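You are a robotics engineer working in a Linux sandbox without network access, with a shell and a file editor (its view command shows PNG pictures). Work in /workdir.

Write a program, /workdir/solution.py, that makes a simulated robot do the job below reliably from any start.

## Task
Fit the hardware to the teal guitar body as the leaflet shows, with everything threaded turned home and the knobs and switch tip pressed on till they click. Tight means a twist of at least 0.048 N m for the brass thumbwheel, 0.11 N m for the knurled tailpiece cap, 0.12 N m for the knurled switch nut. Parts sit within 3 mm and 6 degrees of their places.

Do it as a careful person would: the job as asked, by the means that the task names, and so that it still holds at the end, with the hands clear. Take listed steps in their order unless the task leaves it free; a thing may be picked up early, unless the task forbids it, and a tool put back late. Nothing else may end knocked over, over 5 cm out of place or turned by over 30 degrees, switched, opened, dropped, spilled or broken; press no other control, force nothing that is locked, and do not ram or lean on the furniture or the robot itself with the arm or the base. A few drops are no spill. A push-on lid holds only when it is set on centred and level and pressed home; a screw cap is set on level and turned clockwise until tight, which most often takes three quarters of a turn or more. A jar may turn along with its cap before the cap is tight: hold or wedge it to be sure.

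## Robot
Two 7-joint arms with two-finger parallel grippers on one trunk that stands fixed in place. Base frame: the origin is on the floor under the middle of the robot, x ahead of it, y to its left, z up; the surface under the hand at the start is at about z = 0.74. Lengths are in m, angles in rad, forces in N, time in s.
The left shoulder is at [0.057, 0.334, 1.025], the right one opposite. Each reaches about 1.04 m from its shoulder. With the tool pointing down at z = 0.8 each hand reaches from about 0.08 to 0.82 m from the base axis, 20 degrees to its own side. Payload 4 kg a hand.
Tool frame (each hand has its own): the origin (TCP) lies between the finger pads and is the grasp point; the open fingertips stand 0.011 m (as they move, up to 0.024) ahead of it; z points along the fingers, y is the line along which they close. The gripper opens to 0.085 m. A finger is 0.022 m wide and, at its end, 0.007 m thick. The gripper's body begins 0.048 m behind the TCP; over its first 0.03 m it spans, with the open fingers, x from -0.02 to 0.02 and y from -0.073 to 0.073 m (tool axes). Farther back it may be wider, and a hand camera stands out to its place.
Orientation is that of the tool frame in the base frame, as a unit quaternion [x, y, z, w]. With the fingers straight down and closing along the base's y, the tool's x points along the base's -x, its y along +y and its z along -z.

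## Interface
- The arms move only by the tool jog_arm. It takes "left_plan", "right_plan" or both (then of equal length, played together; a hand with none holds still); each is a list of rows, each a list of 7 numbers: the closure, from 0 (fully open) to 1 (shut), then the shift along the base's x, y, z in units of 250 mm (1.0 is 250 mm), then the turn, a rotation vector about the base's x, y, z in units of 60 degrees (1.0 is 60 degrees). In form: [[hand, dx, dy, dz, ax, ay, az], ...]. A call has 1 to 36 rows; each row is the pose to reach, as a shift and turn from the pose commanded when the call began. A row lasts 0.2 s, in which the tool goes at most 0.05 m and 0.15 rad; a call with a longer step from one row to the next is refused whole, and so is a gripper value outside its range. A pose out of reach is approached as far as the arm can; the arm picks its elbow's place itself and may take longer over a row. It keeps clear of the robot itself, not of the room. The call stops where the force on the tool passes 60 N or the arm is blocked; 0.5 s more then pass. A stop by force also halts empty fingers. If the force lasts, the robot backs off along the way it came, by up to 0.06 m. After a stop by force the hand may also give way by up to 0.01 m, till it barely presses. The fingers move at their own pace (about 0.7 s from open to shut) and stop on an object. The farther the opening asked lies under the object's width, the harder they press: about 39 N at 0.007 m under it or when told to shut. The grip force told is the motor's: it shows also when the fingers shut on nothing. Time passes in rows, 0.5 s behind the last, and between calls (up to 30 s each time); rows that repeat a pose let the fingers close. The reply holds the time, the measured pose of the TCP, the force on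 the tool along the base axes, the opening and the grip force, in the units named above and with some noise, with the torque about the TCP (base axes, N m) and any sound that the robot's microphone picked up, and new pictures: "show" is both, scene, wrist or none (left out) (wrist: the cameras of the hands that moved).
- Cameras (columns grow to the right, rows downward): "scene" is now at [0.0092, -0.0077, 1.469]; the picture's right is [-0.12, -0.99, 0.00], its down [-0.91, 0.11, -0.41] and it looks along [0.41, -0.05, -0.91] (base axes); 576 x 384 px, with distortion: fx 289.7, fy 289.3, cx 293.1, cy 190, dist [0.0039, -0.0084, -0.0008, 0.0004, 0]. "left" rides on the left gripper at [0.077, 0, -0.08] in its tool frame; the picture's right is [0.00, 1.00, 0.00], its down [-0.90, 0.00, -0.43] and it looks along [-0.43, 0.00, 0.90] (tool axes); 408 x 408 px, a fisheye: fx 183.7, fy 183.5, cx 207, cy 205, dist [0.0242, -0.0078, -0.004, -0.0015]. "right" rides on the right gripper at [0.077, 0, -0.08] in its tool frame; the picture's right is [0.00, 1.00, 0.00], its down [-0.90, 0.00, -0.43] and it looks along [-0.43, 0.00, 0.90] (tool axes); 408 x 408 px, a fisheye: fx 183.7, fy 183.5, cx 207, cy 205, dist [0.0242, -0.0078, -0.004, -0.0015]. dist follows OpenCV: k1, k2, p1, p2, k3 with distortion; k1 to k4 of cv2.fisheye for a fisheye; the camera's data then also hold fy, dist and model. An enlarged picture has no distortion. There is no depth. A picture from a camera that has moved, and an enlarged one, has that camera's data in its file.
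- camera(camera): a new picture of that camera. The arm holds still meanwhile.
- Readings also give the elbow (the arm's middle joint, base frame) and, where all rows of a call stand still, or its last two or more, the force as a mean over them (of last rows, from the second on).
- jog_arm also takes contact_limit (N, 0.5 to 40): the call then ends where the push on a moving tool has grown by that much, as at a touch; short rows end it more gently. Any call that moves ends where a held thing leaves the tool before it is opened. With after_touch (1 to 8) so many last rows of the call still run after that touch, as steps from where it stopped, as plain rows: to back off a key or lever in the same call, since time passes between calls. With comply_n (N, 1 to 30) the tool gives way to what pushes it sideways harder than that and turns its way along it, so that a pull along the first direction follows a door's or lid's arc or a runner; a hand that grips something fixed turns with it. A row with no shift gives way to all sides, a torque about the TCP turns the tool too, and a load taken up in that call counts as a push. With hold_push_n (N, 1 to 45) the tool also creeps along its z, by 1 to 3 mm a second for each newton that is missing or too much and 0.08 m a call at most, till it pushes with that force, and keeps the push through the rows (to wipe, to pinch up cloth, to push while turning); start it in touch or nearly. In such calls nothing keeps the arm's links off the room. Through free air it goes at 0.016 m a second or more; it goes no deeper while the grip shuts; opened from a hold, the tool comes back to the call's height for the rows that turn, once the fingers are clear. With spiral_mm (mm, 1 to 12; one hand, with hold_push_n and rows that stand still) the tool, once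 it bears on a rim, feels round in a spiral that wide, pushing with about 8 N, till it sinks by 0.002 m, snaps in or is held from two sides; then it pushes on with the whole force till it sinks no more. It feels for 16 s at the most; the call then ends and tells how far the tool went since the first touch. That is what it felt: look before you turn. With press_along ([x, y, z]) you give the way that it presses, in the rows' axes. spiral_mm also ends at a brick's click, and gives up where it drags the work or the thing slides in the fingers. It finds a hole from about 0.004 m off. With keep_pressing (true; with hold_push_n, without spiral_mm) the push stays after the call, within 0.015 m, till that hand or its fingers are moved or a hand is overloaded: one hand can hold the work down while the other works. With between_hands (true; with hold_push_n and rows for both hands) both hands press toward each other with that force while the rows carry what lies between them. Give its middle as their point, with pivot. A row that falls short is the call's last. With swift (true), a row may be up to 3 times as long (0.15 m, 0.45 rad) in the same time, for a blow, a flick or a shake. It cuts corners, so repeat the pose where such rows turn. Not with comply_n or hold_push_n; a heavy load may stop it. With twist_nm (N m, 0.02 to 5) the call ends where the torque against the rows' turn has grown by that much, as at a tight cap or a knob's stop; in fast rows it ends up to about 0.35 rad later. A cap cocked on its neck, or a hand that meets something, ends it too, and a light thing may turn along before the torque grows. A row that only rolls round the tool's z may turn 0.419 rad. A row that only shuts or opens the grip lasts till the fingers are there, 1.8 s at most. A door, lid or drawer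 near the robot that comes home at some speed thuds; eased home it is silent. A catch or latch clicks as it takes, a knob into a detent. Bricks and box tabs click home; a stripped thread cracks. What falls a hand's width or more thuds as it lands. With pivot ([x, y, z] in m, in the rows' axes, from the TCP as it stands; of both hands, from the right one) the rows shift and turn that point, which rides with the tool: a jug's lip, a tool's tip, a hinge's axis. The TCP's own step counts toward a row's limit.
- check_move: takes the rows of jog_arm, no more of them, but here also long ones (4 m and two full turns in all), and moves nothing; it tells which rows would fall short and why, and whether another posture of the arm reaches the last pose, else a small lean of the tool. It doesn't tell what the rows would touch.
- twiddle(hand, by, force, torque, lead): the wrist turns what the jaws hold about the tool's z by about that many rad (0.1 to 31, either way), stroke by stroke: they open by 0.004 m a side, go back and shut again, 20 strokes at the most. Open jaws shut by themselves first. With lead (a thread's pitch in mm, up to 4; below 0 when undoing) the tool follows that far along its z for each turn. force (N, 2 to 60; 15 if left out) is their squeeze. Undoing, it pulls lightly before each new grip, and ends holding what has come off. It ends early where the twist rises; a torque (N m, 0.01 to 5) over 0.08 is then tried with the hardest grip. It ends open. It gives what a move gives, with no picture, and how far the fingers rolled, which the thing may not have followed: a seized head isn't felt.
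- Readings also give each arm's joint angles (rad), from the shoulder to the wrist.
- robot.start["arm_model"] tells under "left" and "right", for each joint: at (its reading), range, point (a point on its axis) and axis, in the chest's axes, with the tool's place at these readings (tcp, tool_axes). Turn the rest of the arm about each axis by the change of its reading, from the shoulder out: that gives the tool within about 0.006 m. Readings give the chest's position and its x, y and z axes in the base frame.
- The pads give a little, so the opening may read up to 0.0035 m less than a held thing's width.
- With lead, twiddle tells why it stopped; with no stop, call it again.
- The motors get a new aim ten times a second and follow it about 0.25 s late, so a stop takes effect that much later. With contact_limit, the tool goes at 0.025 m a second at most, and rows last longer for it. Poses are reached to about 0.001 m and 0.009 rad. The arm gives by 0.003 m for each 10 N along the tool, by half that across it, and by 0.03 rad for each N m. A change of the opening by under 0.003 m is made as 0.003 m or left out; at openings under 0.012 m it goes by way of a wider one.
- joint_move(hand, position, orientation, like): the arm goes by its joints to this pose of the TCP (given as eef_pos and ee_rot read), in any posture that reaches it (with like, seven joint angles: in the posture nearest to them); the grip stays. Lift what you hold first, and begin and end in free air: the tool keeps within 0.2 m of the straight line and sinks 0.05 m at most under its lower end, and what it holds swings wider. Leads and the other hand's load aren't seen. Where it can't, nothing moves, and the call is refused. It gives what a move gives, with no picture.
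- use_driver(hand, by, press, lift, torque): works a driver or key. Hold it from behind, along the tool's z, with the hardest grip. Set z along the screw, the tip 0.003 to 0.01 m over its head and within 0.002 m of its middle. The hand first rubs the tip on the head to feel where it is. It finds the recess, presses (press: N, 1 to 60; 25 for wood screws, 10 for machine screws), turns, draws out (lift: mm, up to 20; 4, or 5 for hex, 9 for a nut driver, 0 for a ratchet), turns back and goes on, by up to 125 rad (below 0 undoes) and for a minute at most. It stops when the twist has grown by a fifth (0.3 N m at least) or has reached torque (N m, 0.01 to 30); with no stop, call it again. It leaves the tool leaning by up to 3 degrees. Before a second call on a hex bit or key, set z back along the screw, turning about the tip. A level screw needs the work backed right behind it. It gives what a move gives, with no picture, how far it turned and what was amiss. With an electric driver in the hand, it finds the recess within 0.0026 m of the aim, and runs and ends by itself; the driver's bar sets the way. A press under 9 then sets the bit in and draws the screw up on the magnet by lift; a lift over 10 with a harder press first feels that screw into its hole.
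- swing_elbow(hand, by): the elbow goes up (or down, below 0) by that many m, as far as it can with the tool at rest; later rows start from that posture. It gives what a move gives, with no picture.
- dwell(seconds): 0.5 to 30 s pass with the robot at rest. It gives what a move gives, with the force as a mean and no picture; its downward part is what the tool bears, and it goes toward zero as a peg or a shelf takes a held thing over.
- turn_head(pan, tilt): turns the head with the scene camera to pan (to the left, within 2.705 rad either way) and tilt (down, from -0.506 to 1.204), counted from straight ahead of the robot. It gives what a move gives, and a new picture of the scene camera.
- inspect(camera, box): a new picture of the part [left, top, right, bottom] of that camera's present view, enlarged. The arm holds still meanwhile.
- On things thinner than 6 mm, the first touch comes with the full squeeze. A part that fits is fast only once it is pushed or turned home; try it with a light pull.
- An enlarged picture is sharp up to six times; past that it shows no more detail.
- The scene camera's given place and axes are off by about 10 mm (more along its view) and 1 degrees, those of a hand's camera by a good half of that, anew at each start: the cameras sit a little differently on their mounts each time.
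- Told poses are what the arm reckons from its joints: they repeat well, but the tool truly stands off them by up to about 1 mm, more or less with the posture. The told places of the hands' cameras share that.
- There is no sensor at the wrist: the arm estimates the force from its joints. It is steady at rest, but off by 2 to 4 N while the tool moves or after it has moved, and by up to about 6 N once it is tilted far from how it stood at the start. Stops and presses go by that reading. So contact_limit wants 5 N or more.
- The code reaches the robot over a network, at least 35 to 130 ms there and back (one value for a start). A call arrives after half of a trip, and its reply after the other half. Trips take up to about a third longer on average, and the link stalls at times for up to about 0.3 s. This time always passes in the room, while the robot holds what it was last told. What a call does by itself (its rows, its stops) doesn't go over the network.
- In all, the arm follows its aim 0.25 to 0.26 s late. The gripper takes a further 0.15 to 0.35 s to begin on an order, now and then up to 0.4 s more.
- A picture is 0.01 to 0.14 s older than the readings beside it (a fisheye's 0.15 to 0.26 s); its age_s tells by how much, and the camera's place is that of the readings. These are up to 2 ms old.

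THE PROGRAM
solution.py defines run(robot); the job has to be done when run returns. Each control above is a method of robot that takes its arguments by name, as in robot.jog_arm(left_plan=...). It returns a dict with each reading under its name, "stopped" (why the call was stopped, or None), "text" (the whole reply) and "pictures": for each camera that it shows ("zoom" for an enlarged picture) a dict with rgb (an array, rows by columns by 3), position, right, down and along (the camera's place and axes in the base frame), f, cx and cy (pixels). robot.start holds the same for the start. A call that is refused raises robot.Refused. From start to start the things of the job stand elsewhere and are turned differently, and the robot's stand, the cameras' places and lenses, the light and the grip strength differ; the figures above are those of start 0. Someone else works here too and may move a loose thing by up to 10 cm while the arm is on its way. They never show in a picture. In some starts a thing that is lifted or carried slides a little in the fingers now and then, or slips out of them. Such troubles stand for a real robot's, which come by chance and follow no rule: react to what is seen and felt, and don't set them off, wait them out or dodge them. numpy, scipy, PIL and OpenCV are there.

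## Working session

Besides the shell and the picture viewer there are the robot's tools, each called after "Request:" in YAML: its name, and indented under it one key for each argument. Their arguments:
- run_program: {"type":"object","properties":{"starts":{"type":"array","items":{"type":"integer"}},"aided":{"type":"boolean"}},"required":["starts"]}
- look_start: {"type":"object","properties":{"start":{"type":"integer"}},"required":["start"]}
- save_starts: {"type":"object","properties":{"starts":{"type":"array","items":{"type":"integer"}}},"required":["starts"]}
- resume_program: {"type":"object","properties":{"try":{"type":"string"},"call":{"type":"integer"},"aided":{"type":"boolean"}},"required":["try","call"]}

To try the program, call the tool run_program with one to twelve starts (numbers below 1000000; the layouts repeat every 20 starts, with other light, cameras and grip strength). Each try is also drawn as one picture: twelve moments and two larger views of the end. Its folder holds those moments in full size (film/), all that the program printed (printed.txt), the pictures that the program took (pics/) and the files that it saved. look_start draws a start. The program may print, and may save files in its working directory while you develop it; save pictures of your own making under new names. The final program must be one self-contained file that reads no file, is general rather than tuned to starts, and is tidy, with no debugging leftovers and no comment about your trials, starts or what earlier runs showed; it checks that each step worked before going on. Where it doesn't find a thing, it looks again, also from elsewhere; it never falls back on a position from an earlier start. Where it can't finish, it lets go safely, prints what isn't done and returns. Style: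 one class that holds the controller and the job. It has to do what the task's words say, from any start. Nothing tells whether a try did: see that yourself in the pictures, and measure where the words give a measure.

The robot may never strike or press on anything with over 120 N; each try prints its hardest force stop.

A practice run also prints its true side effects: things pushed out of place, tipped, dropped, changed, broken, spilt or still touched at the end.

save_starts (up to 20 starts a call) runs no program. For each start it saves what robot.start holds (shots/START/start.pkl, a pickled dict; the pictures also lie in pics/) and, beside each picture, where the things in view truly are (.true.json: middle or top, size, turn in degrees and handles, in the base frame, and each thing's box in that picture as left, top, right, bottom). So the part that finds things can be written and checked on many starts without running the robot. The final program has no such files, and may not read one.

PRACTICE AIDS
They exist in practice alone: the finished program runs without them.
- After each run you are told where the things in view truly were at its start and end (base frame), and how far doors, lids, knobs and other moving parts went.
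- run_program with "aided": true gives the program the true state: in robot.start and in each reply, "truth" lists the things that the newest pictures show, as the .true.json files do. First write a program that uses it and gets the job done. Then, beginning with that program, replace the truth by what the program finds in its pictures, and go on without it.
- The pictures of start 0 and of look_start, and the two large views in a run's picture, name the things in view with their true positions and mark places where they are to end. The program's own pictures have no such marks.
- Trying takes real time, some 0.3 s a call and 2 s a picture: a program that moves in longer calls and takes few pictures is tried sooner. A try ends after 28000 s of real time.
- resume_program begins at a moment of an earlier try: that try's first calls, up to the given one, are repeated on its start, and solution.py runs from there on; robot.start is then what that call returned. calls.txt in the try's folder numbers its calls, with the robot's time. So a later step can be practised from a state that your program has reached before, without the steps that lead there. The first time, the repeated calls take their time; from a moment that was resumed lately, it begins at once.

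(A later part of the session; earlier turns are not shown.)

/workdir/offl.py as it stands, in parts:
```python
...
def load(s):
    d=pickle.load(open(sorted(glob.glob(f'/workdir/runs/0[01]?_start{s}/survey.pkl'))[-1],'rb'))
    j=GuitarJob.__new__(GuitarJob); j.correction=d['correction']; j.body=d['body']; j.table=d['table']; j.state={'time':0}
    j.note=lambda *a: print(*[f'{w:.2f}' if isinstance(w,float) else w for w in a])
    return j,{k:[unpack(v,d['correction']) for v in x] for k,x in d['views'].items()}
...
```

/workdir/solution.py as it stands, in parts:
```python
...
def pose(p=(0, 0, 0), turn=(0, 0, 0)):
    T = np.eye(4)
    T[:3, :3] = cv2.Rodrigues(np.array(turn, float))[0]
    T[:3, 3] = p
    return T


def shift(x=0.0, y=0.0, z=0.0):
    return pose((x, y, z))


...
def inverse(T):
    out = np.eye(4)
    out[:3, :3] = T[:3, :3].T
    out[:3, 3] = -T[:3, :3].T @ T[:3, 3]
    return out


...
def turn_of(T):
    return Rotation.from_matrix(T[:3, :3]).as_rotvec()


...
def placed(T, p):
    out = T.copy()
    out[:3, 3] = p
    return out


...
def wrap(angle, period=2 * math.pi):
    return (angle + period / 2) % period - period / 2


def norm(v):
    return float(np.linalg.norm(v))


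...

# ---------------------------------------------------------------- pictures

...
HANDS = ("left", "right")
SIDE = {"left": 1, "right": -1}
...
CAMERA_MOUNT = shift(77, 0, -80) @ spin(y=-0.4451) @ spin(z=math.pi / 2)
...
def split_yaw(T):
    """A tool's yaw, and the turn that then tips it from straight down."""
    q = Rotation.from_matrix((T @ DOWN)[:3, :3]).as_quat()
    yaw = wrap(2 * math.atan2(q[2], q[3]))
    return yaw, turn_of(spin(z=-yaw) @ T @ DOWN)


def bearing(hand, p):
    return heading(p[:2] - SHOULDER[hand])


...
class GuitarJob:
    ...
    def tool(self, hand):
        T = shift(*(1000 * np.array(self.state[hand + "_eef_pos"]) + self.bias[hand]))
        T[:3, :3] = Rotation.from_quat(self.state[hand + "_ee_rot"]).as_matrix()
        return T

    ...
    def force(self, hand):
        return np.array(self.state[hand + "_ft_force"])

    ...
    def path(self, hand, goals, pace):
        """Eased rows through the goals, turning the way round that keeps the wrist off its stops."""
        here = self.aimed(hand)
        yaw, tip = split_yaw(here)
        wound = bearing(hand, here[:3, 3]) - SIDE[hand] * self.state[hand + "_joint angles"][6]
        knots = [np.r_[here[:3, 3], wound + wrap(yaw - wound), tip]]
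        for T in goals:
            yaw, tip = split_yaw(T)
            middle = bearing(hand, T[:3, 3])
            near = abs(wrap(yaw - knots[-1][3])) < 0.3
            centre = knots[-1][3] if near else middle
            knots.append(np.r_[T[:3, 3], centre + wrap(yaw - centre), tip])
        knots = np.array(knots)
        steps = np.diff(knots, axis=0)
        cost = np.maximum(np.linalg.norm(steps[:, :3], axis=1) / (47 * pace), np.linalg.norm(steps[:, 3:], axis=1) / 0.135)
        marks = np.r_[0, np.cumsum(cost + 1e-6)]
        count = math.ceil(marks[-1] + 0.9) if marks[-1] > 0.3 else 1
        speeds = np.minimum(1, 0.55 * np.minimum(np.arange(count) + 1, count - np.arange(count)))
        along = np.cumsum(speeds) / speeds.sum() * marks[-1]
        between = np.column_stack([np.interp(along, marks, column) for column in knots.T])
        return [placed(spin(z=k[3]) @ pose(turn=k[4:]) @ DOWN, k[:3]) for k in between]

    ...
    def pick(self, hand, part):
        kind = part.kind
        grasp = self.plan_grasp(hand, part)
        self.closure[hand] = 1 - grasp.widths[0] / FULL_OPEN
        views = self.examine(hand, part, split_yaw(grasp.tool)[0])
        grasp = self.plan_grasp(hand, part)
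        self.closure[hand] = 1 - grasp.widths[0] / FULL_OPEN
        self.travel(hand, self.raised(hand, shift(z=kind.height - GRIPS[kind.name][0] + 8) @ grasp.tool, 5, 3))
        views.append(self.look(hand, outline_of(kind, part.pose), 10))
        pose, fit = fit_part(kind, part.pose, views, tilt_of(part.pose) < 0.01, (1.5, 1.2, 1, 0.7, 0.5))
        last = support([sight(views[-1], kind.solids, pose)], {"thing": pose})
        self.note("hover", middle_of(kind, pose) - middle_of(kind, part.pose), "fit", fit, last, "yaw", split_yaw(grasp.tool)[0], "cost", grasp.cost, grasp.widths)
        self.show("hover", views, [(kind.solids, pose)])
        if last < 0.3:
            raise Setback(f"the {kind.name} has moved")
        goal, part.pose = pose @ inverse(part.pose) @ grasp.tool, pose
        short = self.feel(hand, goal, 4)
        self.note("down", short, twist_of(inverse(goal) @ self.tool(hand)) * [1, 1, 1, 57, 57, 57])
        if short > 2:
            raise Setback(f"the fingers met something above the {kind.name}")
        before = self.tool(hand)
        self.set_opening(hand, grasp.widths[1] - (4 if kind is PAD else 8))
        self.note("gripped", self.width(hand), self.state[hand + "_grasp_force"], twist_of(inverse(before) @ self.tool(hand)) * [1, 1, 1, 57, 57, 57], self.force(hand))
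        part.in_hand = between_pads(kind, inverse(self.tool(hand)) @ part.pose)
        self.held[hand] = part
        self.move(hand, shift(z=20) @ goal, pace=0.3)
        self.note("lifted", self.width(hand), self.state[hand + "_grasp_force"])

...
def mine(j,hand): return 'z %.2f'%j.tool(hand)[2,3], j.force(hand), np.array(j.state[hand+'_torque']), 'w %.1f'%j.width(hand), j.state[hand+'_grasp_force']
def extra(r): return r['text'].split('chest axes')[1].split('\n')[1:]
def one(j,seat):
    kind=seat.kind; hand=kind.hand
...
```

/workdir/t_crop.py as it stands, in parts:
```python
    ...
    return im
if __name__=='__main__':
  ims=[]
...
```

```bash
cd /workdir; cat > mock0.py <<'E'
# smoke test: kinematics only, noise pictures, support forced high
import sys,os,pickle,numpy as np
os.makedirs('/tmp/mock',exist_ok=True); os.chdir('/tmp/mock')
G={'__name__':'sol'}; exec(compile(open('/workdir/solution.py').read(),'/workdir/solution.py','exec'),G); globals().update({k:v for k,v in G.items() if not k.startswith('__')})
G['support']=lambda *a:0.9
class Robot:
    class Refused(Exception): pass
    def __init__(s,n):
        s.start=pickle.load(open(f'/workdir/shots/{n}/start.pkl','rb')); s.t=0; s.w={h:85. for h in HANDS}; s.T={}; s.q={h:s.start[h+'_joint angles'][6] for h in HANDS}; s.n=0
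        for h in HANDS:
            s.T[h]=shift(*(1000*np.array(s.start[h+'_eef_pos']))); s.T[h][:3,:3]=Rotation.from_quat(s.start[h+'_ee_rot']).as_matrix()
    def reply(s,**k):
        s.n+=1; r=dict(time=s.t,stopped=None,text='chest axes\n',pictures={},**k)
        for h in HANDS:
            r.update({h+'_eef_pos':s.T[h][:3,3]/1000,h+'_ee_rot':Rotation.from_matrix(s.T[h][:3,:3]).as_quat(),h+'_width':s.w[h]/1000,h+'_ft_force':[0,0,0],h+'_torque':[0,0,0],h+'_grasp_force':30,h+'_joint angles':[0]*6+[s.q[h]]})
        return r
    def jog_arm(s,left_plan=None,right_plan=None,**o):
        for h,p in (('left',left_plan),('right',right_plan)):
            if not p: continue
            assert len(p)<=36; T0=s.T[h]
            for r in p:
                T=placed(pose(turn=np.array(r[4:])*math.pi/3)@T0,T0[:3,3]+250*np.array(r[1:4]))
                assert norm(T[:3,3]-s.T[h][:3,3])<=50 and norm(turn_of(T@inverse(s.T[h])))<=0.15 and 0<=r[0]<=1,('row',r)
                s.q[h]+=-SIDE[h]*(wrap(split_yaw(T)[0]-split_yaw(s.T[h])[0])-wrap(bearing(h,T[:3,3])-bearing(h,s.T[h][:3,3])))
                s.T[h]=T; s.w[h]=85*(1-r[0]); s.t+=0.2
        s.t+=0.7; return s.reply()
    def dwell(s,seconds): s.t+=seconds; return s.reply()
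    def twiddle(s,**k): s.t+=10; return s.reply()
    def pic(s,h):
        C=s.T[h]@CAMERA_MOUNT
        return dict(rgb=np.random.randint(100,104,(408,408,3)).astype(np.uint8),position=C[:3,3]/1000,right=C[:3,0],down=C[:3,1],along=C[:3,2],f=400,cx=204,cy=204)
    def camera(s,camera): r=s.reply(); r['pictures'][camera]=s.pic(camera); return r
    def inspect(s,camera,box): r=s.reply(); r['pictures']['zoom']=s.pic(camera); return r
for n in sys.argv[1:]:
    R=Robot(int(n)); G['run'](R); print(n,'calls',R.n,'sim',R.t)
E
time python3 mock0.py 1 0 16; grep -v -- '->' /tmp/mock/log.txt | head -50
```

```text
1 calls 115 sim 129.5000000000008
0 calls 87 sim 98.10000000000055
16 calls 111 sim 125.90000000000082
[13s 0r] ===== foam pad
[19s 1r] examined foam pad [ 405.45 -157.34  746.1 ] [ 0.01 -0.05 -6.48] tilt 0.00 fit 0.90
[21s 2r] hover [-0.12 -0.27  0.  ] fit 0.90 0.90 yaw 1.57 cost 0.60 (43.6, 33.6)
[23s 2r] down 0.00 [ 0.  0.  0. -0.  0. -0.]
[24s 2r] gripped 29.60 30 [0. 0. 0. 0. 0. 0.] [0 0 0]
[25s 2r] lifted 29.60 30
[31s 2r] target [-0.02 -0.   -0.  ] -0.00 fit 0.90 yaw 0.02
[33s 2r] in hand [ 0.    0.   24.59] [-0. -0. -0.] [-0. -0. -0.] fit 0.90 w 29.60
[33s 3r] target [-0.    0.04 -0.  ] fit 0.90
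[35s 3r] over entry 3.00 [ 0.  0.  0. -0.  0.  0.] ('z 816.69', array([0, 0, 0]), array([0, 0, 0]), 'w 29.6', 30)
[38s 3r] lowered: foot at -8.12 wanted -5.12 [ 0.  0.  0. -0.  0.  0.] ('z 805.57', array([0, 0, 0]), array([0, 0, 0]), 'w 29.6', 30) ['']
[44s 3r] ended at [ 0.05  0.01 -0.   -0.   -0.04 -0.02] fit 0.90
[44s 3r] ===== black pickup
[50s 4r] examined black pickup [ 490.74 -261.43  754.1 ] [ 0.18 -0.07 -7.33] tilt 0.00 fit 0.90
[52s 5r] hover [-0.02 -0.11 -0.  ] fit 0.90 0.90 yaw 1.57 cost 0.00 (47.8, 37.8)
[54s 5r] down 0.00 [ 0.  0.  0.  0.  0. -0.]
[55s 5r] gripped 29.80 30 [0. 0. 0. 0. 0. 0.] [0 0 0]
[56s 5r] lifted 29.80 30
[62s 6r] target [-0.07  0.02  0.  ] -0.00 fit 0.90 yaw 0.02
[64s 6r] in hand [ 0.    0.   28.12] [-0.02 -0.   -0.  ] [-0.    0.02 -0.  ] fit 0.90 w 29.80
[64s 6r] target [-0.01  0.01 -0.  ] fit 0.90
[66s 6r] over entry 3.00 [0. 0. 0. 0. 0. 0.] ('z 828.22', array([0, 0, 0]), array([0, 0, 0]), 'w 29.8', 30)
[71s 6r] lowered: foot at -19.00 wanted -16.00 [0. 0. 0. 0. 0. 0.] ('z 806.22', array([0, 0, 0]), array([0, 0, 0]), 'w 29.8', 30) ['']
[77s 6r] ended at [ 0.01 -0.05 -0.05  0.18 -0.22  0.01] fit 0.90
[77s 6r] ===== pickup ring
[82s 7r] examined pickup ring [ 577.64 -278.48  744.6 ] [-0.05  0.03 -6.55] tilt 0.00 fit 0.90
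[82s 7r] SETBACK there is no room for the fingers at the pickup ring
[88s 7r] ===== thumbwheel
[93s 8r] examined thumbwheel [431.04 554.75 742.6 ] [ -0.1    0.06 -14.26] tilt 0.00 fit 0.90
[93s 9r] SETBACK there is no room for the fingers at the thumbwheel
[95s 9r] ===== tailpiece
[101s 10r] examined tailpiece [608.6  487.07 747.1 ] [-0.05  0.02 -6.3 ] tilt 0.00 fit 0.90
[103s 10r] hover [ 0.05  0.05 -0.  ] fit 0.90 0.90 yaw 1.52 cost 2.40 (27.7, 17.7)
[105s 10r] down 0.00 [ 0.  0.  0. -0.  0.  0.]
[106s 10r] gripped 9.70 30 [0. 0. 0. 0. 0. 0.] [0 0 0]
[107s 10r] lifted 9.70 30
[114s 10r] target [-0.04 -0.02 -0.  ] 0.00 fit 0.90 yaw 0.02
[116s 11r] in hand [ 0.    0.   24.67] [ 0.01 -0.    0.  ] [-0.   -0.01 -0.  ] fit 0.90 w 9.70
[116s 11r] target [-0.08  0.11 -0.  ] fit 0.90
[117s 11r] over entry 28.00 [ 0.  0.  0. -0. -0. -0.] ('z 842.76', array([0, 0, 0]), array([0, 0, 0]), 'w 9.7', 30)
[123s 11r] lowered: foot at 0.00 wanted 3.00 [ 0.  0.  0. -0. -0. -0.] ('z 814.76', array([0, 0, 0]), array([0, 0, 0]), 'w 9.7', 30) ['']
[130s 11r] ended at [-0.08  0.05  0.07 -0.05  0.23  0.09] fit 0.90
[13s 11r] ===== jack plate
[18s 12r] examined jack plate [598.8  272.18 752.27] [-0.07 -0.06 -7.62] tilt 0.00 fit 0.90
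[20s 13r] hover [-0.02 -0.03 -0.  ] fit 0.90 0.90 yaw -0.00 cost 0.00 (42, 32)
[21s 13r] down 0.00 [ 0.  0.  0.  0. -0. -0.]
[22s 13r] gripped 24.00 30 [0. 0. 0. 0. 0. 0.] [0 0 0]
[23s 13r] lifted 24.00 30
[28s 13r] target [-0.   -0.01 -0.  ] 0.00 fit 0.90 yaw -0.52
[30s 13r] in hand [-0.    0.   30.35] [-0.02  0.   -0.  ] [0. 0. 0.] fit 0.90 w 24.00
real	0m28.381s
user	0m28.024s
sys	0m0.380s
```

Request:
run_program:
  starts: [1,0,16]

```text
start 1: the program ran to its end; ended at 325 s after 158 calls; force stops 0; side effects: none; picture: runs/014_start1/film.png
truly, at the start (base frame, m): teal guitar body middle [0.465, 0.142, 0.774], turned -89.0 degrees; grey foam pad middle [0.405, -0.158, 0.754], turned 0.0 degrees; silver neck pickup middle [0.49, -0.158, 0.762], turned 0.0 degrees; cream pickup ring middle [0.578, -0.155, 0.752], turned 0.0 degrees; grey foam pad middle [0.343, -0.309, 0.754], turned 110.0 degrees; black bridge pickup middle [0.49, -0.262, 0.762], turned 0.0 degrees; cream pickup ring middle [0.577, -0.279, 0.752], turned 35.0 degrees; saddle bridge middle [0.505, 0.51, 0.754], turned 0.0 degrees; tailpiece bar middle [0.607, 0.487, 0.755], turned 177.0 degrees; round jack plate middle [0.683, 0.432, 0.753], turned 134.0 degrees; cream switch washer middle [0.335, -0.14, 0.756], turned -180.0 degrees; brass thumbwheel middle [0.43, 0.555, 0.757], turned 180.0 degrees; knurled tailpiece cap middle [0.405, 0.447, 0.755], turned -144.0 degrees; brass thumbwheel middle [0.43, 0.505, 0.757], turned -180.0 degrees; knurled tailpiece cap middle [0.48, 0.438, 0.755], turned 177.0 degrees; black volume knob middle [0.396, 0.577, 0.756], turned -2.0 degrees
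truly, at the end (base frame, m): teal guitar body middle [0.465, 0.142, 0.774], turned -89.0 degrees; silver neck pickup middle [0.49, -0.158, 0.762], turned 0.0 degrees; cream pickup ring middle [0.578, -0.155, 0.752], turned 0.0 degrees; grey foam pad middle [0.343, -0.309, 0.754], turned 110.0 degrees; black bridge pickup middle [0.466, 0.173, 0.784], turned -89.0 degrees; cream pickup ring middle [0.466, 0.172, 0.788], turned 91.0 degrees; saddle bridge middle [0.505, 0.51, 0.754], turned 0.0 degrees; tailpiece bar middle [0.393, 0.244, 0.793], turned 87.0 degrees; round jack plate middle [0.683, 0.432, 0.753], turned 134.0 degrees; cream switch washer middle [0.335, -0.14, 0.756], turned 180.0 degrees; brass thumbwheel middle [0.5, 0.225, 0.79], turned 152.0 degrees; knurled tailpiece cap middle [0.405, 0.447, 0.755], turned -144.0 degrees; brass thumbwheel middle [0.43, 0.505, 0.757], turned 180.0 degrees; knurled tailpiece cap middle [0.48, 0.438, 0.755], turned 177.0 degrees; black volume knob middle [0.396, 0.577, 0.756], turned -2.0 degrees; black volume knob middle [0.556, 0.48, 0.756], turned 72.0 degrees

start 0: the program ran to its end; ended at 292 s after 139 calls; force stops 0; side effects: none; picture: runs/014_start0/film.png
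truly, at the start (base frame, m): teal guitar body middle [0.465, -0.015, 0.774], turned -90.0 degrees; grey foam pad middle [0.405, -0.308, 0.754], turned 0.0 degrees; silver neck pickup middle [0.486, -0.323, 0.762], turned 0.0 degrees; cream pickup ring middle [0.61, -0.304, 0.752], turned 163.0 degrees; grey foam pad middle [0.386, -0.475, 0.751], turned 126.0 degrees; black bridge pickup middle [0.483, -0.492, 0.754], turned 99.0 degrees; cream pickup ring middle [0.589, -0.452, 0.752], turned -140.0 degrees; saddle bridge middle [0.505, 0.36, 0.754], turned 0.0 degrees; tailpiece bar middle [0.607, 0.379, 0.755], turned 92.0 degrees; round jack plate middle [0.599, 0.271, 0.761], turned 66.0 degrees; cream switch washer middle [0.335, -0.29, 0.756], turned 180.0 degrees; brass thumbwheel middle [0.43, 0.405, 0.757], turned 180.0 degrees; knurled tailpiece cap middle [0.488, 0.234, 0.755], turned -131.0 degrees; brass thumbwheel middle [0.43, 0.355, 0.757], turned 180.0 degrees; knurled tailpiece cap middle [0.474, 0.301, 0.755], turned -26.0 degrees; black volume knob middle [0.556, 0.439, 0.753], turned -9.0 degrees
truly, at the end (base frame, m): teal guitar body middle [0.465, -0.015, 0.774], turned -90.0 degrees; grey foam pad middle [0.405, -0.308, 0.754], turned 0.0 degrees; silver neck pickup middle [0.486, -0.323, 0.762], turned 0.0 degrees; cream pickup ring middle [0.61, -0.304, 0.752], turned 163.0 degrees; grey foam pad middle [0.386, -0.475, 0.751], turned 126.0 degrees; black bridge pickup middle [0.483, -0.492, 0.754], turned 99.0 degrees; cream pickup ring middle [0.589, -0.452, 0.752], turned -140.0 degrees; saddle bridge middle [0.505, 0.36, 0.754], turned 0.0 degrees; tailpiece bar middle [0.607, 0.379, 0.755], turned 92.0 degrees; round jack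 plate middle [0.393, 0.158, 0.777], turned 35.0 degrees; cream switch washer middle [0.374, -0.075, 0.785], turned -149.0 degrees; brass thumbwheel middle [0.43, 0.405, 0.757], turned 180.0 degrees; knurled tailpiece cap middle [0.488, 0.234, 0.755], turned -131.0 degrees; brass thumbwheel middle [0.43, 0.355, 0.757], turned 180.0 degrees; knurled tailpiece cap middle [0.474, 0.301, 0.755], turned -26.0 degrees; black volume knob middle [0.556, 0.439, 0.753], turned -9.0 degrees

start 16: the program ran to its end; ended at 300 s after 143 calls; force stops 0; side effects: none; picture: runs/014_start16/film.png
truly, at the start (base frame, m): teal guitar body middle [0.565, 0.135, 0.774], turned -90.0 degrees; grey foam pad middle [0.519, -0.147, 0.754], turned 47.0 degrees; silver neck pickup middle [0.59, -0.158, 0.762], turned 0.0 degrees; cream pickup ring middle [0.678, -0.155, 0.752], turned 0.0 degrees; grey foam pad middle [0.426, -0.276, 0.754], turned -85.0 degrees; black bridge pickup middle [0.58, -0.297, 0.762], turned -2.0 degrees; cream pickup ring middle [0.712, -0.275, 0.752], turned -91.0 degrees; saddle bridge middle [0.628, 0.491, 0.754], turned 175.0 degrees; tailpiece bar middle [0.714, 0.529, 0.755], turned 88.0 degrees; round jack plate middle [0.64, 0.415, 0.761], turned -180.0 degrees; cream switch washer middle [0.435, -0.14, 0.756], turned 180.0 degrees; brass thumbwheel middle [0.53, 0.555, 0.757], turned -180.0 degrees; knurled tailpiece cap middle [0.552, 0.372, 0.748], turned -4.0 degrees; brass thumbwheel middle [0.53, 0.505, 0.757], turned 180.0 degrees; knurled tailpiece cap middle [0.497, 0.439, 0.755], turned -58.0 degrees; black volume knob middle [0.47, 0.575, 0.756], turned 100.0 degrees
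truly, at the end (base frame, m): teal guitar body middle [0.565, 0.135, 0.774], turned -90.0 degrees; grey foam pad middle [0.519, -0.147, 0.754], turned 47.0 degrees; silver neck pickup middle [0.59, -0.158, 0.762], turned 0.0 degrees; cream pickup ring middle [0.678, -0.155, 0.752], turned 0.0 degrees; grey foam pad middle [0.426, -0.276, 0.754], turned -85.0 degrees; black bridge pickup middle [0.58, -0.297, 0.762], turned -2.0 degrees; cream pickup ring middle [0.712, -0.275, 0.752], turned -91.0 degrees; saddle bridge middle [0.566, 0.217, 0.796], turned 90.0 degrees; tailpiece bar middle [0.714, 0.529, 0.755], turned 88.0 degrees; round jack plate middle [0.64, 0.415, 0.761], turned -180.0 degrees; cream switch washer middle [0.435, -0.14, 0.756], turned 180.0 degrees; brass thumbwheel middle [0.528, 0.217, 0.79], turned 152.0 degrees; knurled tailpiece cap middle [0.552, 0.372, 0.748], turned -4.0 degrees; brass thumbwheel middle [0.53, 0.505, 0.757], turned -180.0 degrees; knurled tailpiece cap middle [0.497, 0.439, 0.755], turned -58.0 degrees; black volume knob middle [0.47, 0.575, 0.756], turned 101.0 degrees
```

```bash
cd /workdir; cat runs/014_start1/log.txt | cut -c1-420
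```

```text
[12s 15r] ===== foam pad
[20s 27r] examined foam pad [ 405.37 -157.09  753.  ] [-0.07  0.2   0.42] tilt 0.00 fit 0.96
[20s 27r]   -> 000_examine
[24s 33r] hover [-0.02 -0.01  0.07] fit 0.95 0.92 yaw 1.57 cost 0.00 (43.6, 33.6)
[24s 33r]   -> 001_hover
[26s 35r] down -0.55 [-0.11 -0.22  0.54  0.08  0.08  0.3 ]
[27s 37r] gripped 30.40 3.00 [ 0.1   0.1  -0.3  -0.08  0.08 -0.  ] [0.2 0.6 2.4]
[28s 39r] lifted 30.40 3.50
[35s 56r] target [-0.13  0.08  0.29] 0.02 fit 0.97 yaw 0.02
[38s 65r] in hand [-0.05  0.   23.35] [-0.27 -0.2   0.43] [-0.04 -0.5   0.05] fit 0.73 w 30.40
[38s 65r] target [0.03 0.01 0.03] fit 0.96
[38s 65r]   -> 002_target
[39s 68r] over entry 3.38 [-0.18 -0.83 -0.38 -0.05  0.02 -0.01] ('z 816.58', array([-0.1, -0.5, -0.8]), array([ 0.1 , -0.11, -0.05]), 'w 30.4', 3.2)
[42s 73r] lowered: foot at -5.82 wanted -3.92 [ 0.13 -0.82 -1.1   0.07  0.02 -0.12] ('z 807.38', array([-0.3, -0.4,  3.1]), array([ 0.01, -0.11,  0.04]), 'w 30.4', 3.3) []
[50s 91r] ended at [ 0.21  0.57  0.99 -0.12 -0.76 -0.02] fit 0.97
[50s 91r]   -> 003_end
[50s 91r] ===== black pickup
[58s 109r] examined black pickup [ 490.4  -261.14  761.49] [-0.16  0.22  0.06] tilt 0.00 fit 0.87
[58s 109r]   -> 004_examine
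[61s 118r] hover [-0.07  0.08 -0.19] fit 0.85 0.84 yaw 1.57 cost 0.00 (47.8, 37.8)
[61s 118r]   -> 005_hover
[63s 121r] down -0.35 [-0.2  -0.6   0.36 -0.16  0.    0.09]
[65s 125r] gripped 38.10 43.00 [ 0.    0.5  -0.2   0.16 -0.   -0.  ] [-0.6 -0.8  0.4]
[66s 128r] lifted 38.10 43.60
[74s 148r] target [ 0.04 -0.17 -0.19] -0.08 fit 0.97 yaw 0.02
[76s 155r] in hand [ 0.19  0.   27.96] [-0.12  0.02 -0.14] [ 0.06 -0.52 -0.12] fit 0.83 w 38.10
[76s 155r] target [0.12 0.05 0.18] fit 0.94
[76s 155r]   -> 006_target
[78s 158r] over entry 3.29 [-0.72 -0.01 -0.3   0.28 -0.06  0.35] ('z 828.51', array([ 0.4, -0.7, -1.9]), array([ 0.04, -0.13,  0.04]), 'w 38.1', 42.1)
[83s 166r] lowered: foot at -14.21 wanted -16.00 [ 0.08 -0.39  0.    0.17 -0.07  0.35] ('z 811.01', array([-0.1, -1.2,  1.1]), array([ 0.16, -0.18,  0.02]), 'w 38.1', 43.1) ["stopped in row 22 (right hand): the force on the tool changed by as much as was asked; the commanded pose now lies on the row's line, as far along as the tool got"]
[91s 181r] ended at [-0.19  0.27  2.1  -0.09  0.37 -0.42] fit 0.82
[91s 181r]   -> 007_end
[91s 181r] ===== pickup ring
[98s 193r] examined pickup ring [ 577.62 -278.62  751.39] [-0.06 -0.12  0.24] tilt 0.00 fit 0.82
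[98s 193r]   -> 008_examine
[102s 200r] hover [-0.12 -0.04  0.22] fit 0.81 0.83 yaw -0.97 cost 0.00 (56.6, 46.6)
[102s 200r]   -> 009_hover
[103s 202r] down 0.03 [ 0.35  0.21 -0.03 -0.31 -0.09 -0.15]
[105s 205r] gripped 46.90 42.80 [ 0.06 -0.08 -0.    0.46  0.14 -0.  ] [ 0.  -1.3  0.3]
[106s 208r] lifted 46.90 42.70
[114s 225r] target [ 0.34  0.18 -0.78] -0.06 fit 0.96 yaw 0.02
[117s 231r] in hand [-0.43  0.   19.89] [-0.36 -0.52  1.15] [-0.02 -2.79  0.56] fit 0.46 w 46.90
[117s 231r] target [-0.02  0.18 -0.55] fit 0.95
[117s 231r]   -> 010_target
[118s 233r] over entry 14.06 [-0.34 -0.11  0.92  0.06  0.03  0.28] ('z 821.70', array([ 1.9, -1.2,  0.7]), array([ 0.22,  0.25, -0.05]), 'w 46.9', 43.2)
[122s 238r] lowered: foot at 6.06 wanted 0.00 [ 0.11 -0.4   0.01  0.06 -0.09  0.17] ('z 813.70', array([1., 0., 1.]), array([-0.12,  0.22, -0.01]), 'w 46.9', 43.1) ["stopped in row 15 (right hand): the force on the tool changed by as much as was asked; the commanded pose now lies on the row's line, as far along as the tool got"]
[130s 246r] ended at [  0.8    0.07   1.01   0.09  -0.12 178.95] fit 0.80
[130s 246r]   -> 011_end
[135s 250r] ===== thumbwheel
[142s 263r] examined thumbwheel [431.14 555.07 756.03] [ 0.    0.38 -0.83] tilt 0.00 fit 0.87
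[142s 263r]   -> 012_examine
[145s 271r] hover [-0.04 -0.06  0.51] fit 0.87 0.94 yaw 0.26 cost 0.00 (27.6, 17.6)
[145s 271r]   -> 013_hover
[147s 272r] down -0.64 [-0.72 -0.52  0.63  0.13 -0.1   0.03]
[148s 274r] gripped 18.00 34.70 [ 0.53 -0.06 -0.2   0.    0.    0.  ] [-1.1 -0.8  0.1]
[149s 275r] lifted 18.00 34.80
[156s 288r] target [ 0.21 -0.53  0.01] 0.16 fit 0.74 yaw -0.24
[158s 295r] in hand [ 0.23  0.   22.74] [-0.35 -0.   -0.16] [-0.02 -1.    0.  ] fit 0.93 w 18.00
[158s 295r] target [-0.44 -0.62  0.02] fit 0.80
[158s 295r]   -> 014_target
[160s 297r] over entry 21.75 [ 0.66  0.61  0.26 -0.15 -0.08  0.33] ('z 828.94', array([-0.7, -0.6,  0.9]), array([ 0.  , -0.02,  0.05]), 'w 18.0', 34.1)
[164s 305r] lowered: foot at 6.95 wanted 2.50 [ 0.42  0.05  0.01  0.06 -0.22  0.33] ('z 814.14', array([-0.4, -0.5,  1.8]), array([ 0.19, -0.17,  0.13]), 'w 18.0', 34.0) ["stopped in row 17 (left hand): the force on the tool changed by as much as was asked; the commanded pose now lies on the row's line, as far along as the tool got"]
[212s 410r] twiddle 5.75 yaw -2.82 ('z 812.94', array([-0.8, -0.6,  0.7]), array([ 0.15, -0.14,  0.  ]), 'w 27.5', 0.1) ['fingers rolled: 12.008', 'strokes: 5'] None
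[213s 413r]   -> 015_twiddle
[271s 517r] twiddle 5.49 yaw -2.26 ('z 812.68', array([-1. , -1. ,  0.2]), array([ 0.09, -0.24, -0.04]), 'w 27.3', 0.0) ['fingers rolled: 12.008', 'strokes: 5'] None
[272s 521r]   -> 016_twiddle
[286s 554r] twiddle 5.29 yaw 2.57 ('z 812.48', array([-1.3, -0.3,  0.3]), array([ 0.1 , -0.31,  0.04]), 'w 26.4', 0.1) ['fingers rolled: 1.169', 'strokes: 3', 'stopped: the twist at the wrist rose to the torque asked for'] the twist at the wrist rose to the torque asked for
[288s 557r]   -> 017_twiddle
[300s 579r] ended at [  0.11   0.07   1.2    2.89   1.38 -29.84] fit 0.75
[300s 579r]   -> 018_end
[300s 579r] ===== tailpiece
[308s 596r] examined tailpiece [607.83 486.82 754.09] [-0.82 -0.23  0.69] tilt 0.00 fit 0.80
[308s 596r]   -> 019_examine
[312s 603r] hover [0.06 0.03 0.1 ] fit 0.79 0.81 yaw 1.52 cost 0.00 (27.7, 17.7)
[312s 603r]   -> 020_hover
[314s 606r] down -0.14 [-0.23  0.05  0.14  0.08 -0.24  0.03]
[315s 609r] gripped 18.00 31.00 [ 0.25  0.99 -0.1   0.    0.    0.  ] [-0.6  0.4  0.6]
[316s 612r] lifted 18.00 30.50
[323s 629r] SETBACK the left arm was stopped: stopped in row 4 (left hand): the held thing left the tool; the commanded pose is now the measured one
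```

```bash
cd /workdir; cat runs/014_start0/log.txt runs/014_start16/log.txt | cut -c1-420
```

```text
[12s 17r] ===== jack plate
[20s 29r] examined jack plate [598.56 272.02 759.65] [-0.31 -0.22 -0.24] tilt 0.00 fit 0.84
[20s 29r]   -> 000_examine
[24s 35r] hover [-0.03 -0.13  0.17] fit 0.84 0.87 yaw -0.00 cost 0.00 (42, 32)
[24s 35r]   -> 001_hover
[25s 36r] down -0.60 [-0.29 -0.13  0.6  -0.34 -0.23 -0.01]
[27s 39r] gripped 31.90 38.30 [-0.2 -0.1  0.   0.   0.   0. ] [-0.1  0.5  0.7]
[29s 42r] lifted 31.90 37.90
[35s 55r] target [0.31 1.   0.26] 0.10 fit 0.97 yaw -0.52
[38s 62r] in hand [ 0.61  0.   29.75] [-0.19 -0.03  0.28] [ 0.23  0.02 -0.  ] fit 0.87 w 31.90
[38s 62r] target [-0.01 -0.08 -0.27] fit 0.95
[38s 62r]   -> 002_target
[39s 65r] over entry 2.53 [ 0.18  0.48  0.47 -0.13  0.23 -0.07] ('z 827.83', array([-0.4, -0.1,  0.7]), array([-0.01, -0.17,  0.2 ]), 'w 31.9', 38.3)
[45s 76r] lowered: foot at -17.97 wanted -17.16 [-0.07  0.04  0.   -0.13  0.23 -0.07] ('z 807.33', array([-0.9,  1.3,  1.7]), array([-0.14, -0.35,  0.14]), 'w 31.9', 37.5) ['head pan, tilt: [-0.117, 1.15]', "stopped in row 24 (left hand): the force on the tool changed by as much as was asked; the commanded pose now lies on the row's line, as far along as the tool got"]
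[53s 93r] ended at [ -0.48   0.4    0.28   0.45   2.12 -29.84] fit 0.82
[53s 93r]   -> 003_end
[57s 100r] ===== switch washer
[64s 117r] examined switch washer [ 334.2  -289.91  755.01] [-0.07 -0.19  0.13] tilt 0.00 fit 0.93
[64s 117r]   -> 004_examine
[68s 123r] hover [ 0.09 -0.   -0.36] fit 0.92 0.95 yaw 0.26 cost 0.00 (40, 30)
[68s 123r]   -> 005_hover
[70s 126r] down -0.40 [ 0.04 -0.42  0.38 -0.    0.   -0.29]
[71s 132r] gripped 30.00 38.40 [ 0.    0.   -0.3  -0.11 -0.02 -0.  ] [ 1.  -2.7  0.4]
[73s 135r] lifted 30.00 38.20
[79s 152r] target [-0.28 -0.52 -0.78] 0.06 fit 0.71 yaw 0.79
[82s 159r] in hand [-0.04  0.   22.85] [ 0.14 -0.02 -0.2 ] [ 0.18 -0.54 -0.  ] fit 0.91 w 30.00
[82s 159r] target [-0.34 -0.37  0.69] fit 0.75
[82s 159r]   -> 006_target
[84s 163r] over entry 10.37 [ 0.8   0.23  0.64 -0.26 -0.09  0.03] ('z 816.49', array([ 1.9, -1. ,  1.7]), array([0.14, 0.15, 0.24]), 'w 30.0', 38.2)
[88s 170r] lowered: foot at 1.47 wanted 1.58 [ 0.59  0.16  0.01 -0.11 -0.15  0.03] ('z 807.59', array([ 0.4, -0.6,  1.1]), array([0.01, 0.03, 0.36]), 'w 30.0', 37.8) ['head pan, tilt: [-0.117, 1.15]', "stopped in row 13 (right hand): the force on the tool changed by as much as was asked; the commanded pose now lies on the row's line, as far along as the tool got"]
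[96s 183r] ended at [ 0.33  0.58  0.47 -0.69  0.49 29.84] fit 0.87
[96s 183r]   -> 007_end
[96s 183r] ===== switch nut
[103s 196r] examined switch nut [ 334.4  -344.78  756.75] [ 0.02 -0.06 -0.3 ] tilt 0.00 fit 0.94
[103s 196r]   -> 008_examine
[107s 204r] hover [-0.05 -0.09  0.32] fit 0.92 0.91 yaw 0.00 cost 0.00 (29.4, 19.4)
[107s 204r]   -> 009_hover
[109s 206r] down -0.02 [ 0.1  -0.67  0.02  0.34 -0.11  0.23]
[110s 208r] gripped 18.50 38.60 [-0.2  0.5 -0.1  0.   0.   0. ] [ 0.5 -0.5  0.4]
[112s 211r] lifted 18.50 39.60
[119s 228r] target [-0.18 -0.02  0.45] -0.29 fit 0.84 yaw 0.52
[121s 234r] in hand [ 0.15  0.   23.38] [-0.2  -0.01  0.19] [-0.05  0.16 -0.  ] fit 0.95 w 18.50
[121s 234r] target [-0.01 -0.09  0.14] fit 0.82
[121s 234r]   -> 010_target
[124s 238r] over entry 11.09 [ 0.11  0.85 -0.09 -0.02 -0.31  0.14] ('z 820.72', array([ 1.2, -1. ,  1.8]), array([0.04, 0.17, 0.28]), 'w 18.5', 39.3)
[125s 241r] lowered: foot at 7.69 wanted 2.00 [-0.01  0.66 -0.    0.09 -0.28  0.02] ('z 817.32', array([ 1.1, -0.5,  0.3]), array([0.07, 0.25, 0.36]), 'w 18.5', 39.1) ['head pan, tilt: [-0.117, 1.15]', "stopped in row 5 (right hand): the force on the tool changed by as much as was asked; the commanded pose now lies on the row's line, as far along as the tool got"]
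[174s 341r] twiddle 6.69 yaw -2.06 ('z 816.32', array([ 1.1, -1.3,  0.1]), array([0.1 , 0.27, 0.12]), 'w 28.8', 0.1) ['head pan, tilt: [-0.117, 1.15]', 'fingers rolled: 12.008', 'strokes: 5'] None
[175s 344r]   -> 011_twiddle
[234s 464r] twiddle 12.10 yaw 0.03 ('z 821.74', array([0.6, 0.6, 0.2]), array([-0.01, -0.1 ,  0.18]), 'w 4.1', 35.9) ['head pan, tilt: [-0.117, 1.15]', 'fingers rolled: 10.472', 'strokes: 4', 'stopped: the grip shut on nothing'] the grip shut on nothing
[235s 468r]   -> 012_twiddle
[244s 480r] ended at [ 0.54 -0.03  1.05  0.96  1.31 29.84] fit 0.76
[244s 480r]   -> 013_end
[244s 480r] ===== switch tip
[252s 492r] examined switch tip [ 402.22 -402.1   755.44] [ 0.01 -0.28  0.29] tilt 0.00 fit 0.92
[252s 492r]   -> 014_examine
[256s 499r] hover [ 0.03 -0.04 -0.29] fit 0.90 0.87 yaw -0.26 cost 0.00 (20, 10)
[256s 499r]   -> 015_hover
[259s 502r] down -0.55 [ 0.79 -0.1   0.54 -0.34  0.04  0.17]
[260s 506r] gripped 9.10 26.20 [-0.95  1.09  0.01  0.    0.    0.  ] [ 1.8 -0.8  0.7]
[262s 509r] lifted 9.10 26.30
[269s 530r] target [ 0.45 -0.18 -0.66] -0.34 fit 0.74 yaw -0.27
[272s 539r] in hand [ 0.15  0.   20.65] [-0.26  0.06 -0.2 ] [0.07 0.97 0.  ] fit 0.94 w 9.10
[272s 539r] target [ 0.48 -0.26  0.11] fit 0.84
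[272s 539r]   -> 016_target
[273s 543r] over entry 28.58 [-0.27  0.22  0.42 -0.02  0.24  0.01] ('z 840.15', array([-0.7, -1.9, -0.5]), array([ 0.24, -0.13,  0.25]), 'w 9.1', 26.1)
[276s 552r] lowered: foot at 21.48 wanted 16.00 [ 0.08  0.02 -0.   -0.    0.35  0.01] ('z 833.05', array([ 2.1, -2.3,  1.3]), array([0.22, 0.35, 0.29]), 'w 9.1', 25.9) ['head pan, tilt: [-0.117, 1.15]', "stopped in row 11 (right hand): the force on the tool changed by as much as was asked; the commanded pose now lies on the row's line, as far along as the tool got"]
[278s 560r] press 8 19.18 ('z 830.75', array([ 0.8, -1.9,  7.8]), array([0.02, 0.37, 0.35]), 'w 9.1', 26.1) ['head pan, tilt: [-0.117, 1.15]']
[281s 569r] press 16 13.88 ('z 825.45', array([-0.5, -3.9, 16.4]), array([-0.02,  0.49,  0.38]), 'w 9.1', 26.2) ['head pan, tilt: [-0.117, 1.15]', 'heard: snap']
[283s 578r] press 26 6.98 ('z 818.55', array([-1.6, -5.9, 26.4]), array([-0.11,  0.32,  0.31]), 'w 9.1', 25.1) ['head pan, tilt: [-0.117, 1.15]']
[292s 596r] ended at [-0.08 -0.34 -1.79 -0.01 -0.07  0.  ] fit 0.93
[292s 596r]   -> 017_end
[12s 16r] ===== amber knob
[19s 27r] examined amber knob [450.66 401.05 755.48] [ 0.35 -0.33  0.79] tilt 0.00 fit 0.95
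[19s 27r]   -> 000_examine
[22s 32r] hover [-0.06  0.13  0.01] fit 0.91 0.90 yaw 0.26 cost 0.00 (33.5, 23.5)
[22s 32r]   -> 001_hover
[24s 34r] down 0.07 [-0.2  -0.13 -0.07 -0.1  -0.13 -0.06]
[26s 37r] gripped 23.70 24.40 [-0.03  0.1   0.    0.57  0.07  0.11] [ 1.  -1.  -0.4]
[27s 39r] lifted 23.70 24.10
[33s 52r] target [-0.52 -1.31 -0.63] -0.12 fit 0.95 yaw -0.26
[36s 60r] in hand [ 0.25  0.   20.17] [-0.35  0.02 -0.05] [-0.12  0.19 -0.  ] fit 0.95 w 23.70
[36s 60r] target [-0.   -0.02  0.04] fit 0.92
[36s 60r]   -> 002_target
[37s 62r] over entry 18.74 [-0.45 -0.34  0.26  0.43  0.05  0.33] ('z 829.76', array([-0.7,  0.4, -0.6]), array([-0.25,  0.  , -0.07]), 'w 23.7', 24.0)
[41s 72r] lowered: foot at 4.54 wanted 4.00 [-0.33 -0.27  0.    0.43  0.05  0.33] ('z 815.56', array([0.1, 2.2, 1.5]), array([-0.53, -0.07, -0.23]), 'w 22.6', 22.1) ["stopped in row 17 (left hand): the force on the tool changed by as much as was asked; the commanded pose now lies on the row's line, as far along as the tool got"]
[43s 78r] press 8 4.44 ('z 815.46', array([-1.2,  2.4,  8.1]), array([-0.52,  0.01, -0.23]), 'w 22.6', 21.7) []
[45s 84r] press 16 4.24 ('z 815.26', array([-3.3,  2.9, 17.2]), array([-0.5 ,  0.06, -0.23]), 'w 22.6', 21.5) []
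[48s 91r] press 26 -3.36 ('z 807.66', array([-4.8,  0.9, 25.5]), array([-0.33,  0.02, -0.19]), 'w 22.6', 18.4) ['heard: snap']
[56s 112r] ended at [ -0.17  -0.19  -0.22  -0.06  -0.17 -29.85] fit 0.93
[56s 112r]   -> 003_end
[56s 112r] ===== black knob
[64s 127r] examined black knob [491.63 512.14 755.39] [-0.07 -0.32  0.05] tilt 0.00 fit 0.95
[64s 127r]   -> 004_examine
[68s 137r] hover [-0.04  0.04  0.16] fit 0.93 0.90 yaw 0.26 cost 0.00 (33.5, 23.5)
[68s 137r]   -> 005_hover
[70s 140r] down -0.58 [-0.24  0.62  0.57  0.03 -0.22  0.07]
[71s 142r] gripped 23.30 24.30 [ 0.22 -0.46 -0.3   0.05  0.47 -0.  ] [ 0.7  0.1 -0.9]
[72s 145r] lifted 23.30 24.20
[78s 162r] target [0.14 0.08 0.2 ] 0.02 fit 0.95 yaw -0.27
[81s 167r] in hand [-0.07  0.   19.83] [0.14 0.02 0.06] [0.07 0.04 0.  ] fit 0.93 w 23.30
[81s 167r] target [ 0.   -0.02  0.04] fit 0.93
[81s 168r]   -> 006_target
[83s 170r] over entry 18.08 [-0.42  0.67  0.92 -0.03 -0.08  0.35] ('z 829.12', array([ 0.6,  0.9, -0.1]), array([-0.24,  0.05,  0.05]), 'w 23.3', 23.9)
[85s 175r] lowered: foot at 15.78 wanted 4.00 [ 0.04  0.44  0.   -0.01  0.04  0.35] ('z 826.82', array([-1.3,  1.5,  0.3]), array([-0.33, -0.13,  0.  ]), 'w 23.3', 23.6) ["stopped in row 7 (left hand): the force on the tool changed by as much as was asked; the commanded pose now lies on the row's line, as far along as the tool got"]
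[87s 180r] press 8 15.48 ('z 826.52', array([-2.9,  2.4,  7.8]), array([-0.28, -0.07,  0.  ]), 'w 23.3', 24.1) []
[89s 186r] press 16 5.38 ('z 816.42', array([-0.8,  1.8,  2.7]), array([-0.31, -0.94,  0.03]), 'w 22.6', 23.2) []
[92s 195r] press 26 -3.32 ('z 807.72', array([-5.6,  3. , 26.5]), array([-0.04,  0.18, -0.01]), 'w 22.6', 18.9) ['heard: snap']
[100s 212r] ended at [ -0.12  -0.09  -1.47   0.28   0.32 -29.84] fit 0.92
[100s 212r]   -> 007_end
[100s 212r] ===== thumbwheel
[108s 224r] examined thumbwheel [530.74 554.24 756.  ] [-0.02 -0.15 -0.19] tilt 0.00 fit 0.90
[108s 224r]   -> 008_examine
[111s 230r] hover [-0.17  0.04  0.83] fit 0.85 0.93 yaw 0.53 cost 0.00 (27.6, 17.6)
[111s 230r]   -> 009_hover
[113s 232r] down -0.47 [-0.74 -0.6   0.42 -0.3  -0.2   0.29]
[114s 234r] gripped 17.80 22.50 [0. 0. 0. 0. 0. 0.] [ 0.2 -0.3 -0.2]
[115s 236r] lifted 17.80 22.60
[122s 247r] target [0.03 0.15 0.39] -0.11 fit 0.87 yaw -0.01
[124s 251r] in hand [ 0.82  0.   22.75] [-0.39 -0.01 -0.04] [-0.01 -0.56  0.  ] fit 0.92 w 17.80
[124s 251r] target [ 0.07  0.05 -0.06] fit 0.89
[124s 251r]   -> 010_target
[126s 253r] over entry 21.31 [ 0.01  0.58  0.69  0.22 -0.13 -0.32] ('z 829.70', array([-0.3, -0.7,  0.6]), array([-0.01, -0.18,  0.  ]), 'w 17.8', 22.7)
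[130s 260r] lowered: foot at 6.21 wanted 2.50 [-0.08  0.38 -0.    0.22 -0.13 -0.32] ('z 814.60', array([-1.4,  1.6, -1.1]), array([-0.43, -0.26,  0.07]), 'w 17.0', 22.4) ["stopped in row 18 (left hand): the force on the tool changed by as much as was asked; the commanded pose now lies on the row's line, as far along as the tool got"]
[177s 364r] twiddle 4.51 yaw -2.58 ('z 812.90', array([ 0.9,  0.6, -0.4]), array([-0.24,  0.01, -0.07]), 'w 27.4', 0.0) ['fingers rolled: 12.008', 'strokes: 5'] None
[179s 367r]   -> 011_twiddle
[236s 477r] twiddle 3.68 yaw -2.01 ('z 812.06', array([-1.2, -0.9, -1.1]), array([-0.02, -0.28, -0.14]), 'w 26.3', 0.0) ['fingers rolled: 12.008', 'strokes: 5'] None
[237s 480r]   -> 012_twiddle
[251s 507r] twiddle 3.48 yaw -1.89 ('z 811.86', array([-0.2,  2.2, -2.3]), array([-0.5 , -0.07, -0.19]), 'w 26.6', 0.0) ['fingers rolled: 0.733', 'strokes: 2', 'stopped: the twist at the wrist rose to the torque asked for'] the twist at the wrist rose to the torque asked for
[252s 511r]   -> 013_twiddle
[261s 527r] ended at [  0.31   0.43   0.57  -0.86   1.55 -29.84] fit 0.81
[261s 527r]   -> 014_end
[261s 527r] ===== saddle bridge
[269s 543r] examined saddle bridge [628.54 490.34 752.46] [-0.14  0.2   0.25] tilt 0.00 fit 0.83
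[269s 543r]   -> 015_examine
[272s 549r] hover [ 0.   -0.19  0.35] fit 0.79 0.82 yaw 1.48 cost 0.00 (23.5, 13.5)
[272s 549r]   -> 016_hover
[274s 551r] down -0.97 [ 0.49 -0.18  0.99  0.41  0.06 -0.38]
[275s 554r] gripped 14.10 24.40 [-0.5   1.14 -1.11 -0.16  0.01 -0.  ] [1.5 1.1 0.4]
[276s 557r] lifted 14.10 24.40
[284s 575r] target [ 0.26  0.5  -0.39] 0.10 fit 0.84 yaw -0.00
[286s 582r] in hand [-0.02  0.   21.39] [-0.07  0.11 -0.06] [ 0.01 -0.55  0.35] fit 0.83 w 14.10
[286s 582r] target [-0.02 -0.04 -0.01] fit 0.86
[286s 582r]   -> 017_target
[288s 584r] over entry 21.41 [-0.27  0.33  0.59 -0.33 -0.05  0.07] ('z 831.51', array([-0.4,  0.4, -1.5]), array([-0.19, -0.17,  0.11]), 'w 14.1', 24.1)
[292s 593r] lowered: foot at 8.31 wanted 7.50 [ 0.44  0.03  0.   -0.33 -0.05  0.07] ('z 818.41', array([0.2, 2.1, 1.1]), array([-0.37, -0.05, -0.19]), 'w 14.1', 23.9) ["stopped in row 18 (left hand): the force on the tool changed by as much as was asked; the commanded pose now lies on the row's line, as far along as the tool got"]
[300s 608r] ended at [ 0.11 -0.19 -1.88 -0.13  3.75  0.23] fit 0.88
[300s 608r]   -> 018_end
```

```bash
cd /workdir; cat > strips.py <<'E'
import sys,cv2,glob,numpy as np
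# strips.py run names... -> /tmp/o.png
run=sys.argv[1]; ims=[cv2.imread(sorted(glob.glob(f'{run}/{n}*.jpg'))[0] if '/' not in n else sorted(glob.glob(n+'*.jpg'))[0]) for n in sys.argv[2:]]
T=[im[:,i:i+408] for im in ims for i in range(0,im.shape[1],408)]
cols=min(len(T),4 if len(T)%3 else 3)
while len(T)%cols: T.append(np.zeros_like(T[0]))
cv2.imwrite('/tmp/o.png',np.vstack([np.hstack(T[i:i+cols]) for i in range(0,len(T),cols)]))
E
python3 strips.py runs/014_start1 010 014 015 016 017 runs/014_start0/010 runs/014_start0/011 runs/014_start0/012 runs/014_start0/013; ls runs/014_start1 runs/014_start1/film
```

```text
runs/014_start1:
000_examine.jpg
000_examine.pkl
001_hover.jpg
001_hover.pkl
002_target.jpg
002_target.pkl
003_end.jpg
003_end.pkl
004_examine.jpg
004_examine.pkl
005_hover.jpg
005_hover.pkl
006_target.jpg
006_target.pkl
007_end.jpg
007_end.pkl
008_examine.jpg
008_examine.pkl
009_hover.jpg
009_hover.pkl
010_target.jpg
010_target.pkl
011_end.jpg
011_end.pkl
012_examine.jpg
012_examine.pkl
013_hover.jpg
013_hover.pkl
014_target.jpg
014_target.pkl
015_twiddle.jpg
015_twiddle.pkl
016_twiddle.jpg
016_twiddle.pkl
017_twiddle.jpg
017_twiddle.pkl
018_end.jpg
018_end.pkl
019_examine.jpg
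019_examine.pkl
020_hover.jpg
020_hover.pkl
calls.txt
film
film.png
log.txt
pics
printed.txt
solution.py

runs/014_start1/film:
00_0s.png
01_18s.png
02_37s.png
03_49s.png
04_66s.png
05_83s.png
06_101s.png
07_122s.png
08_145s.png
09_164s.png
10_287s.png
11_325s.png
```

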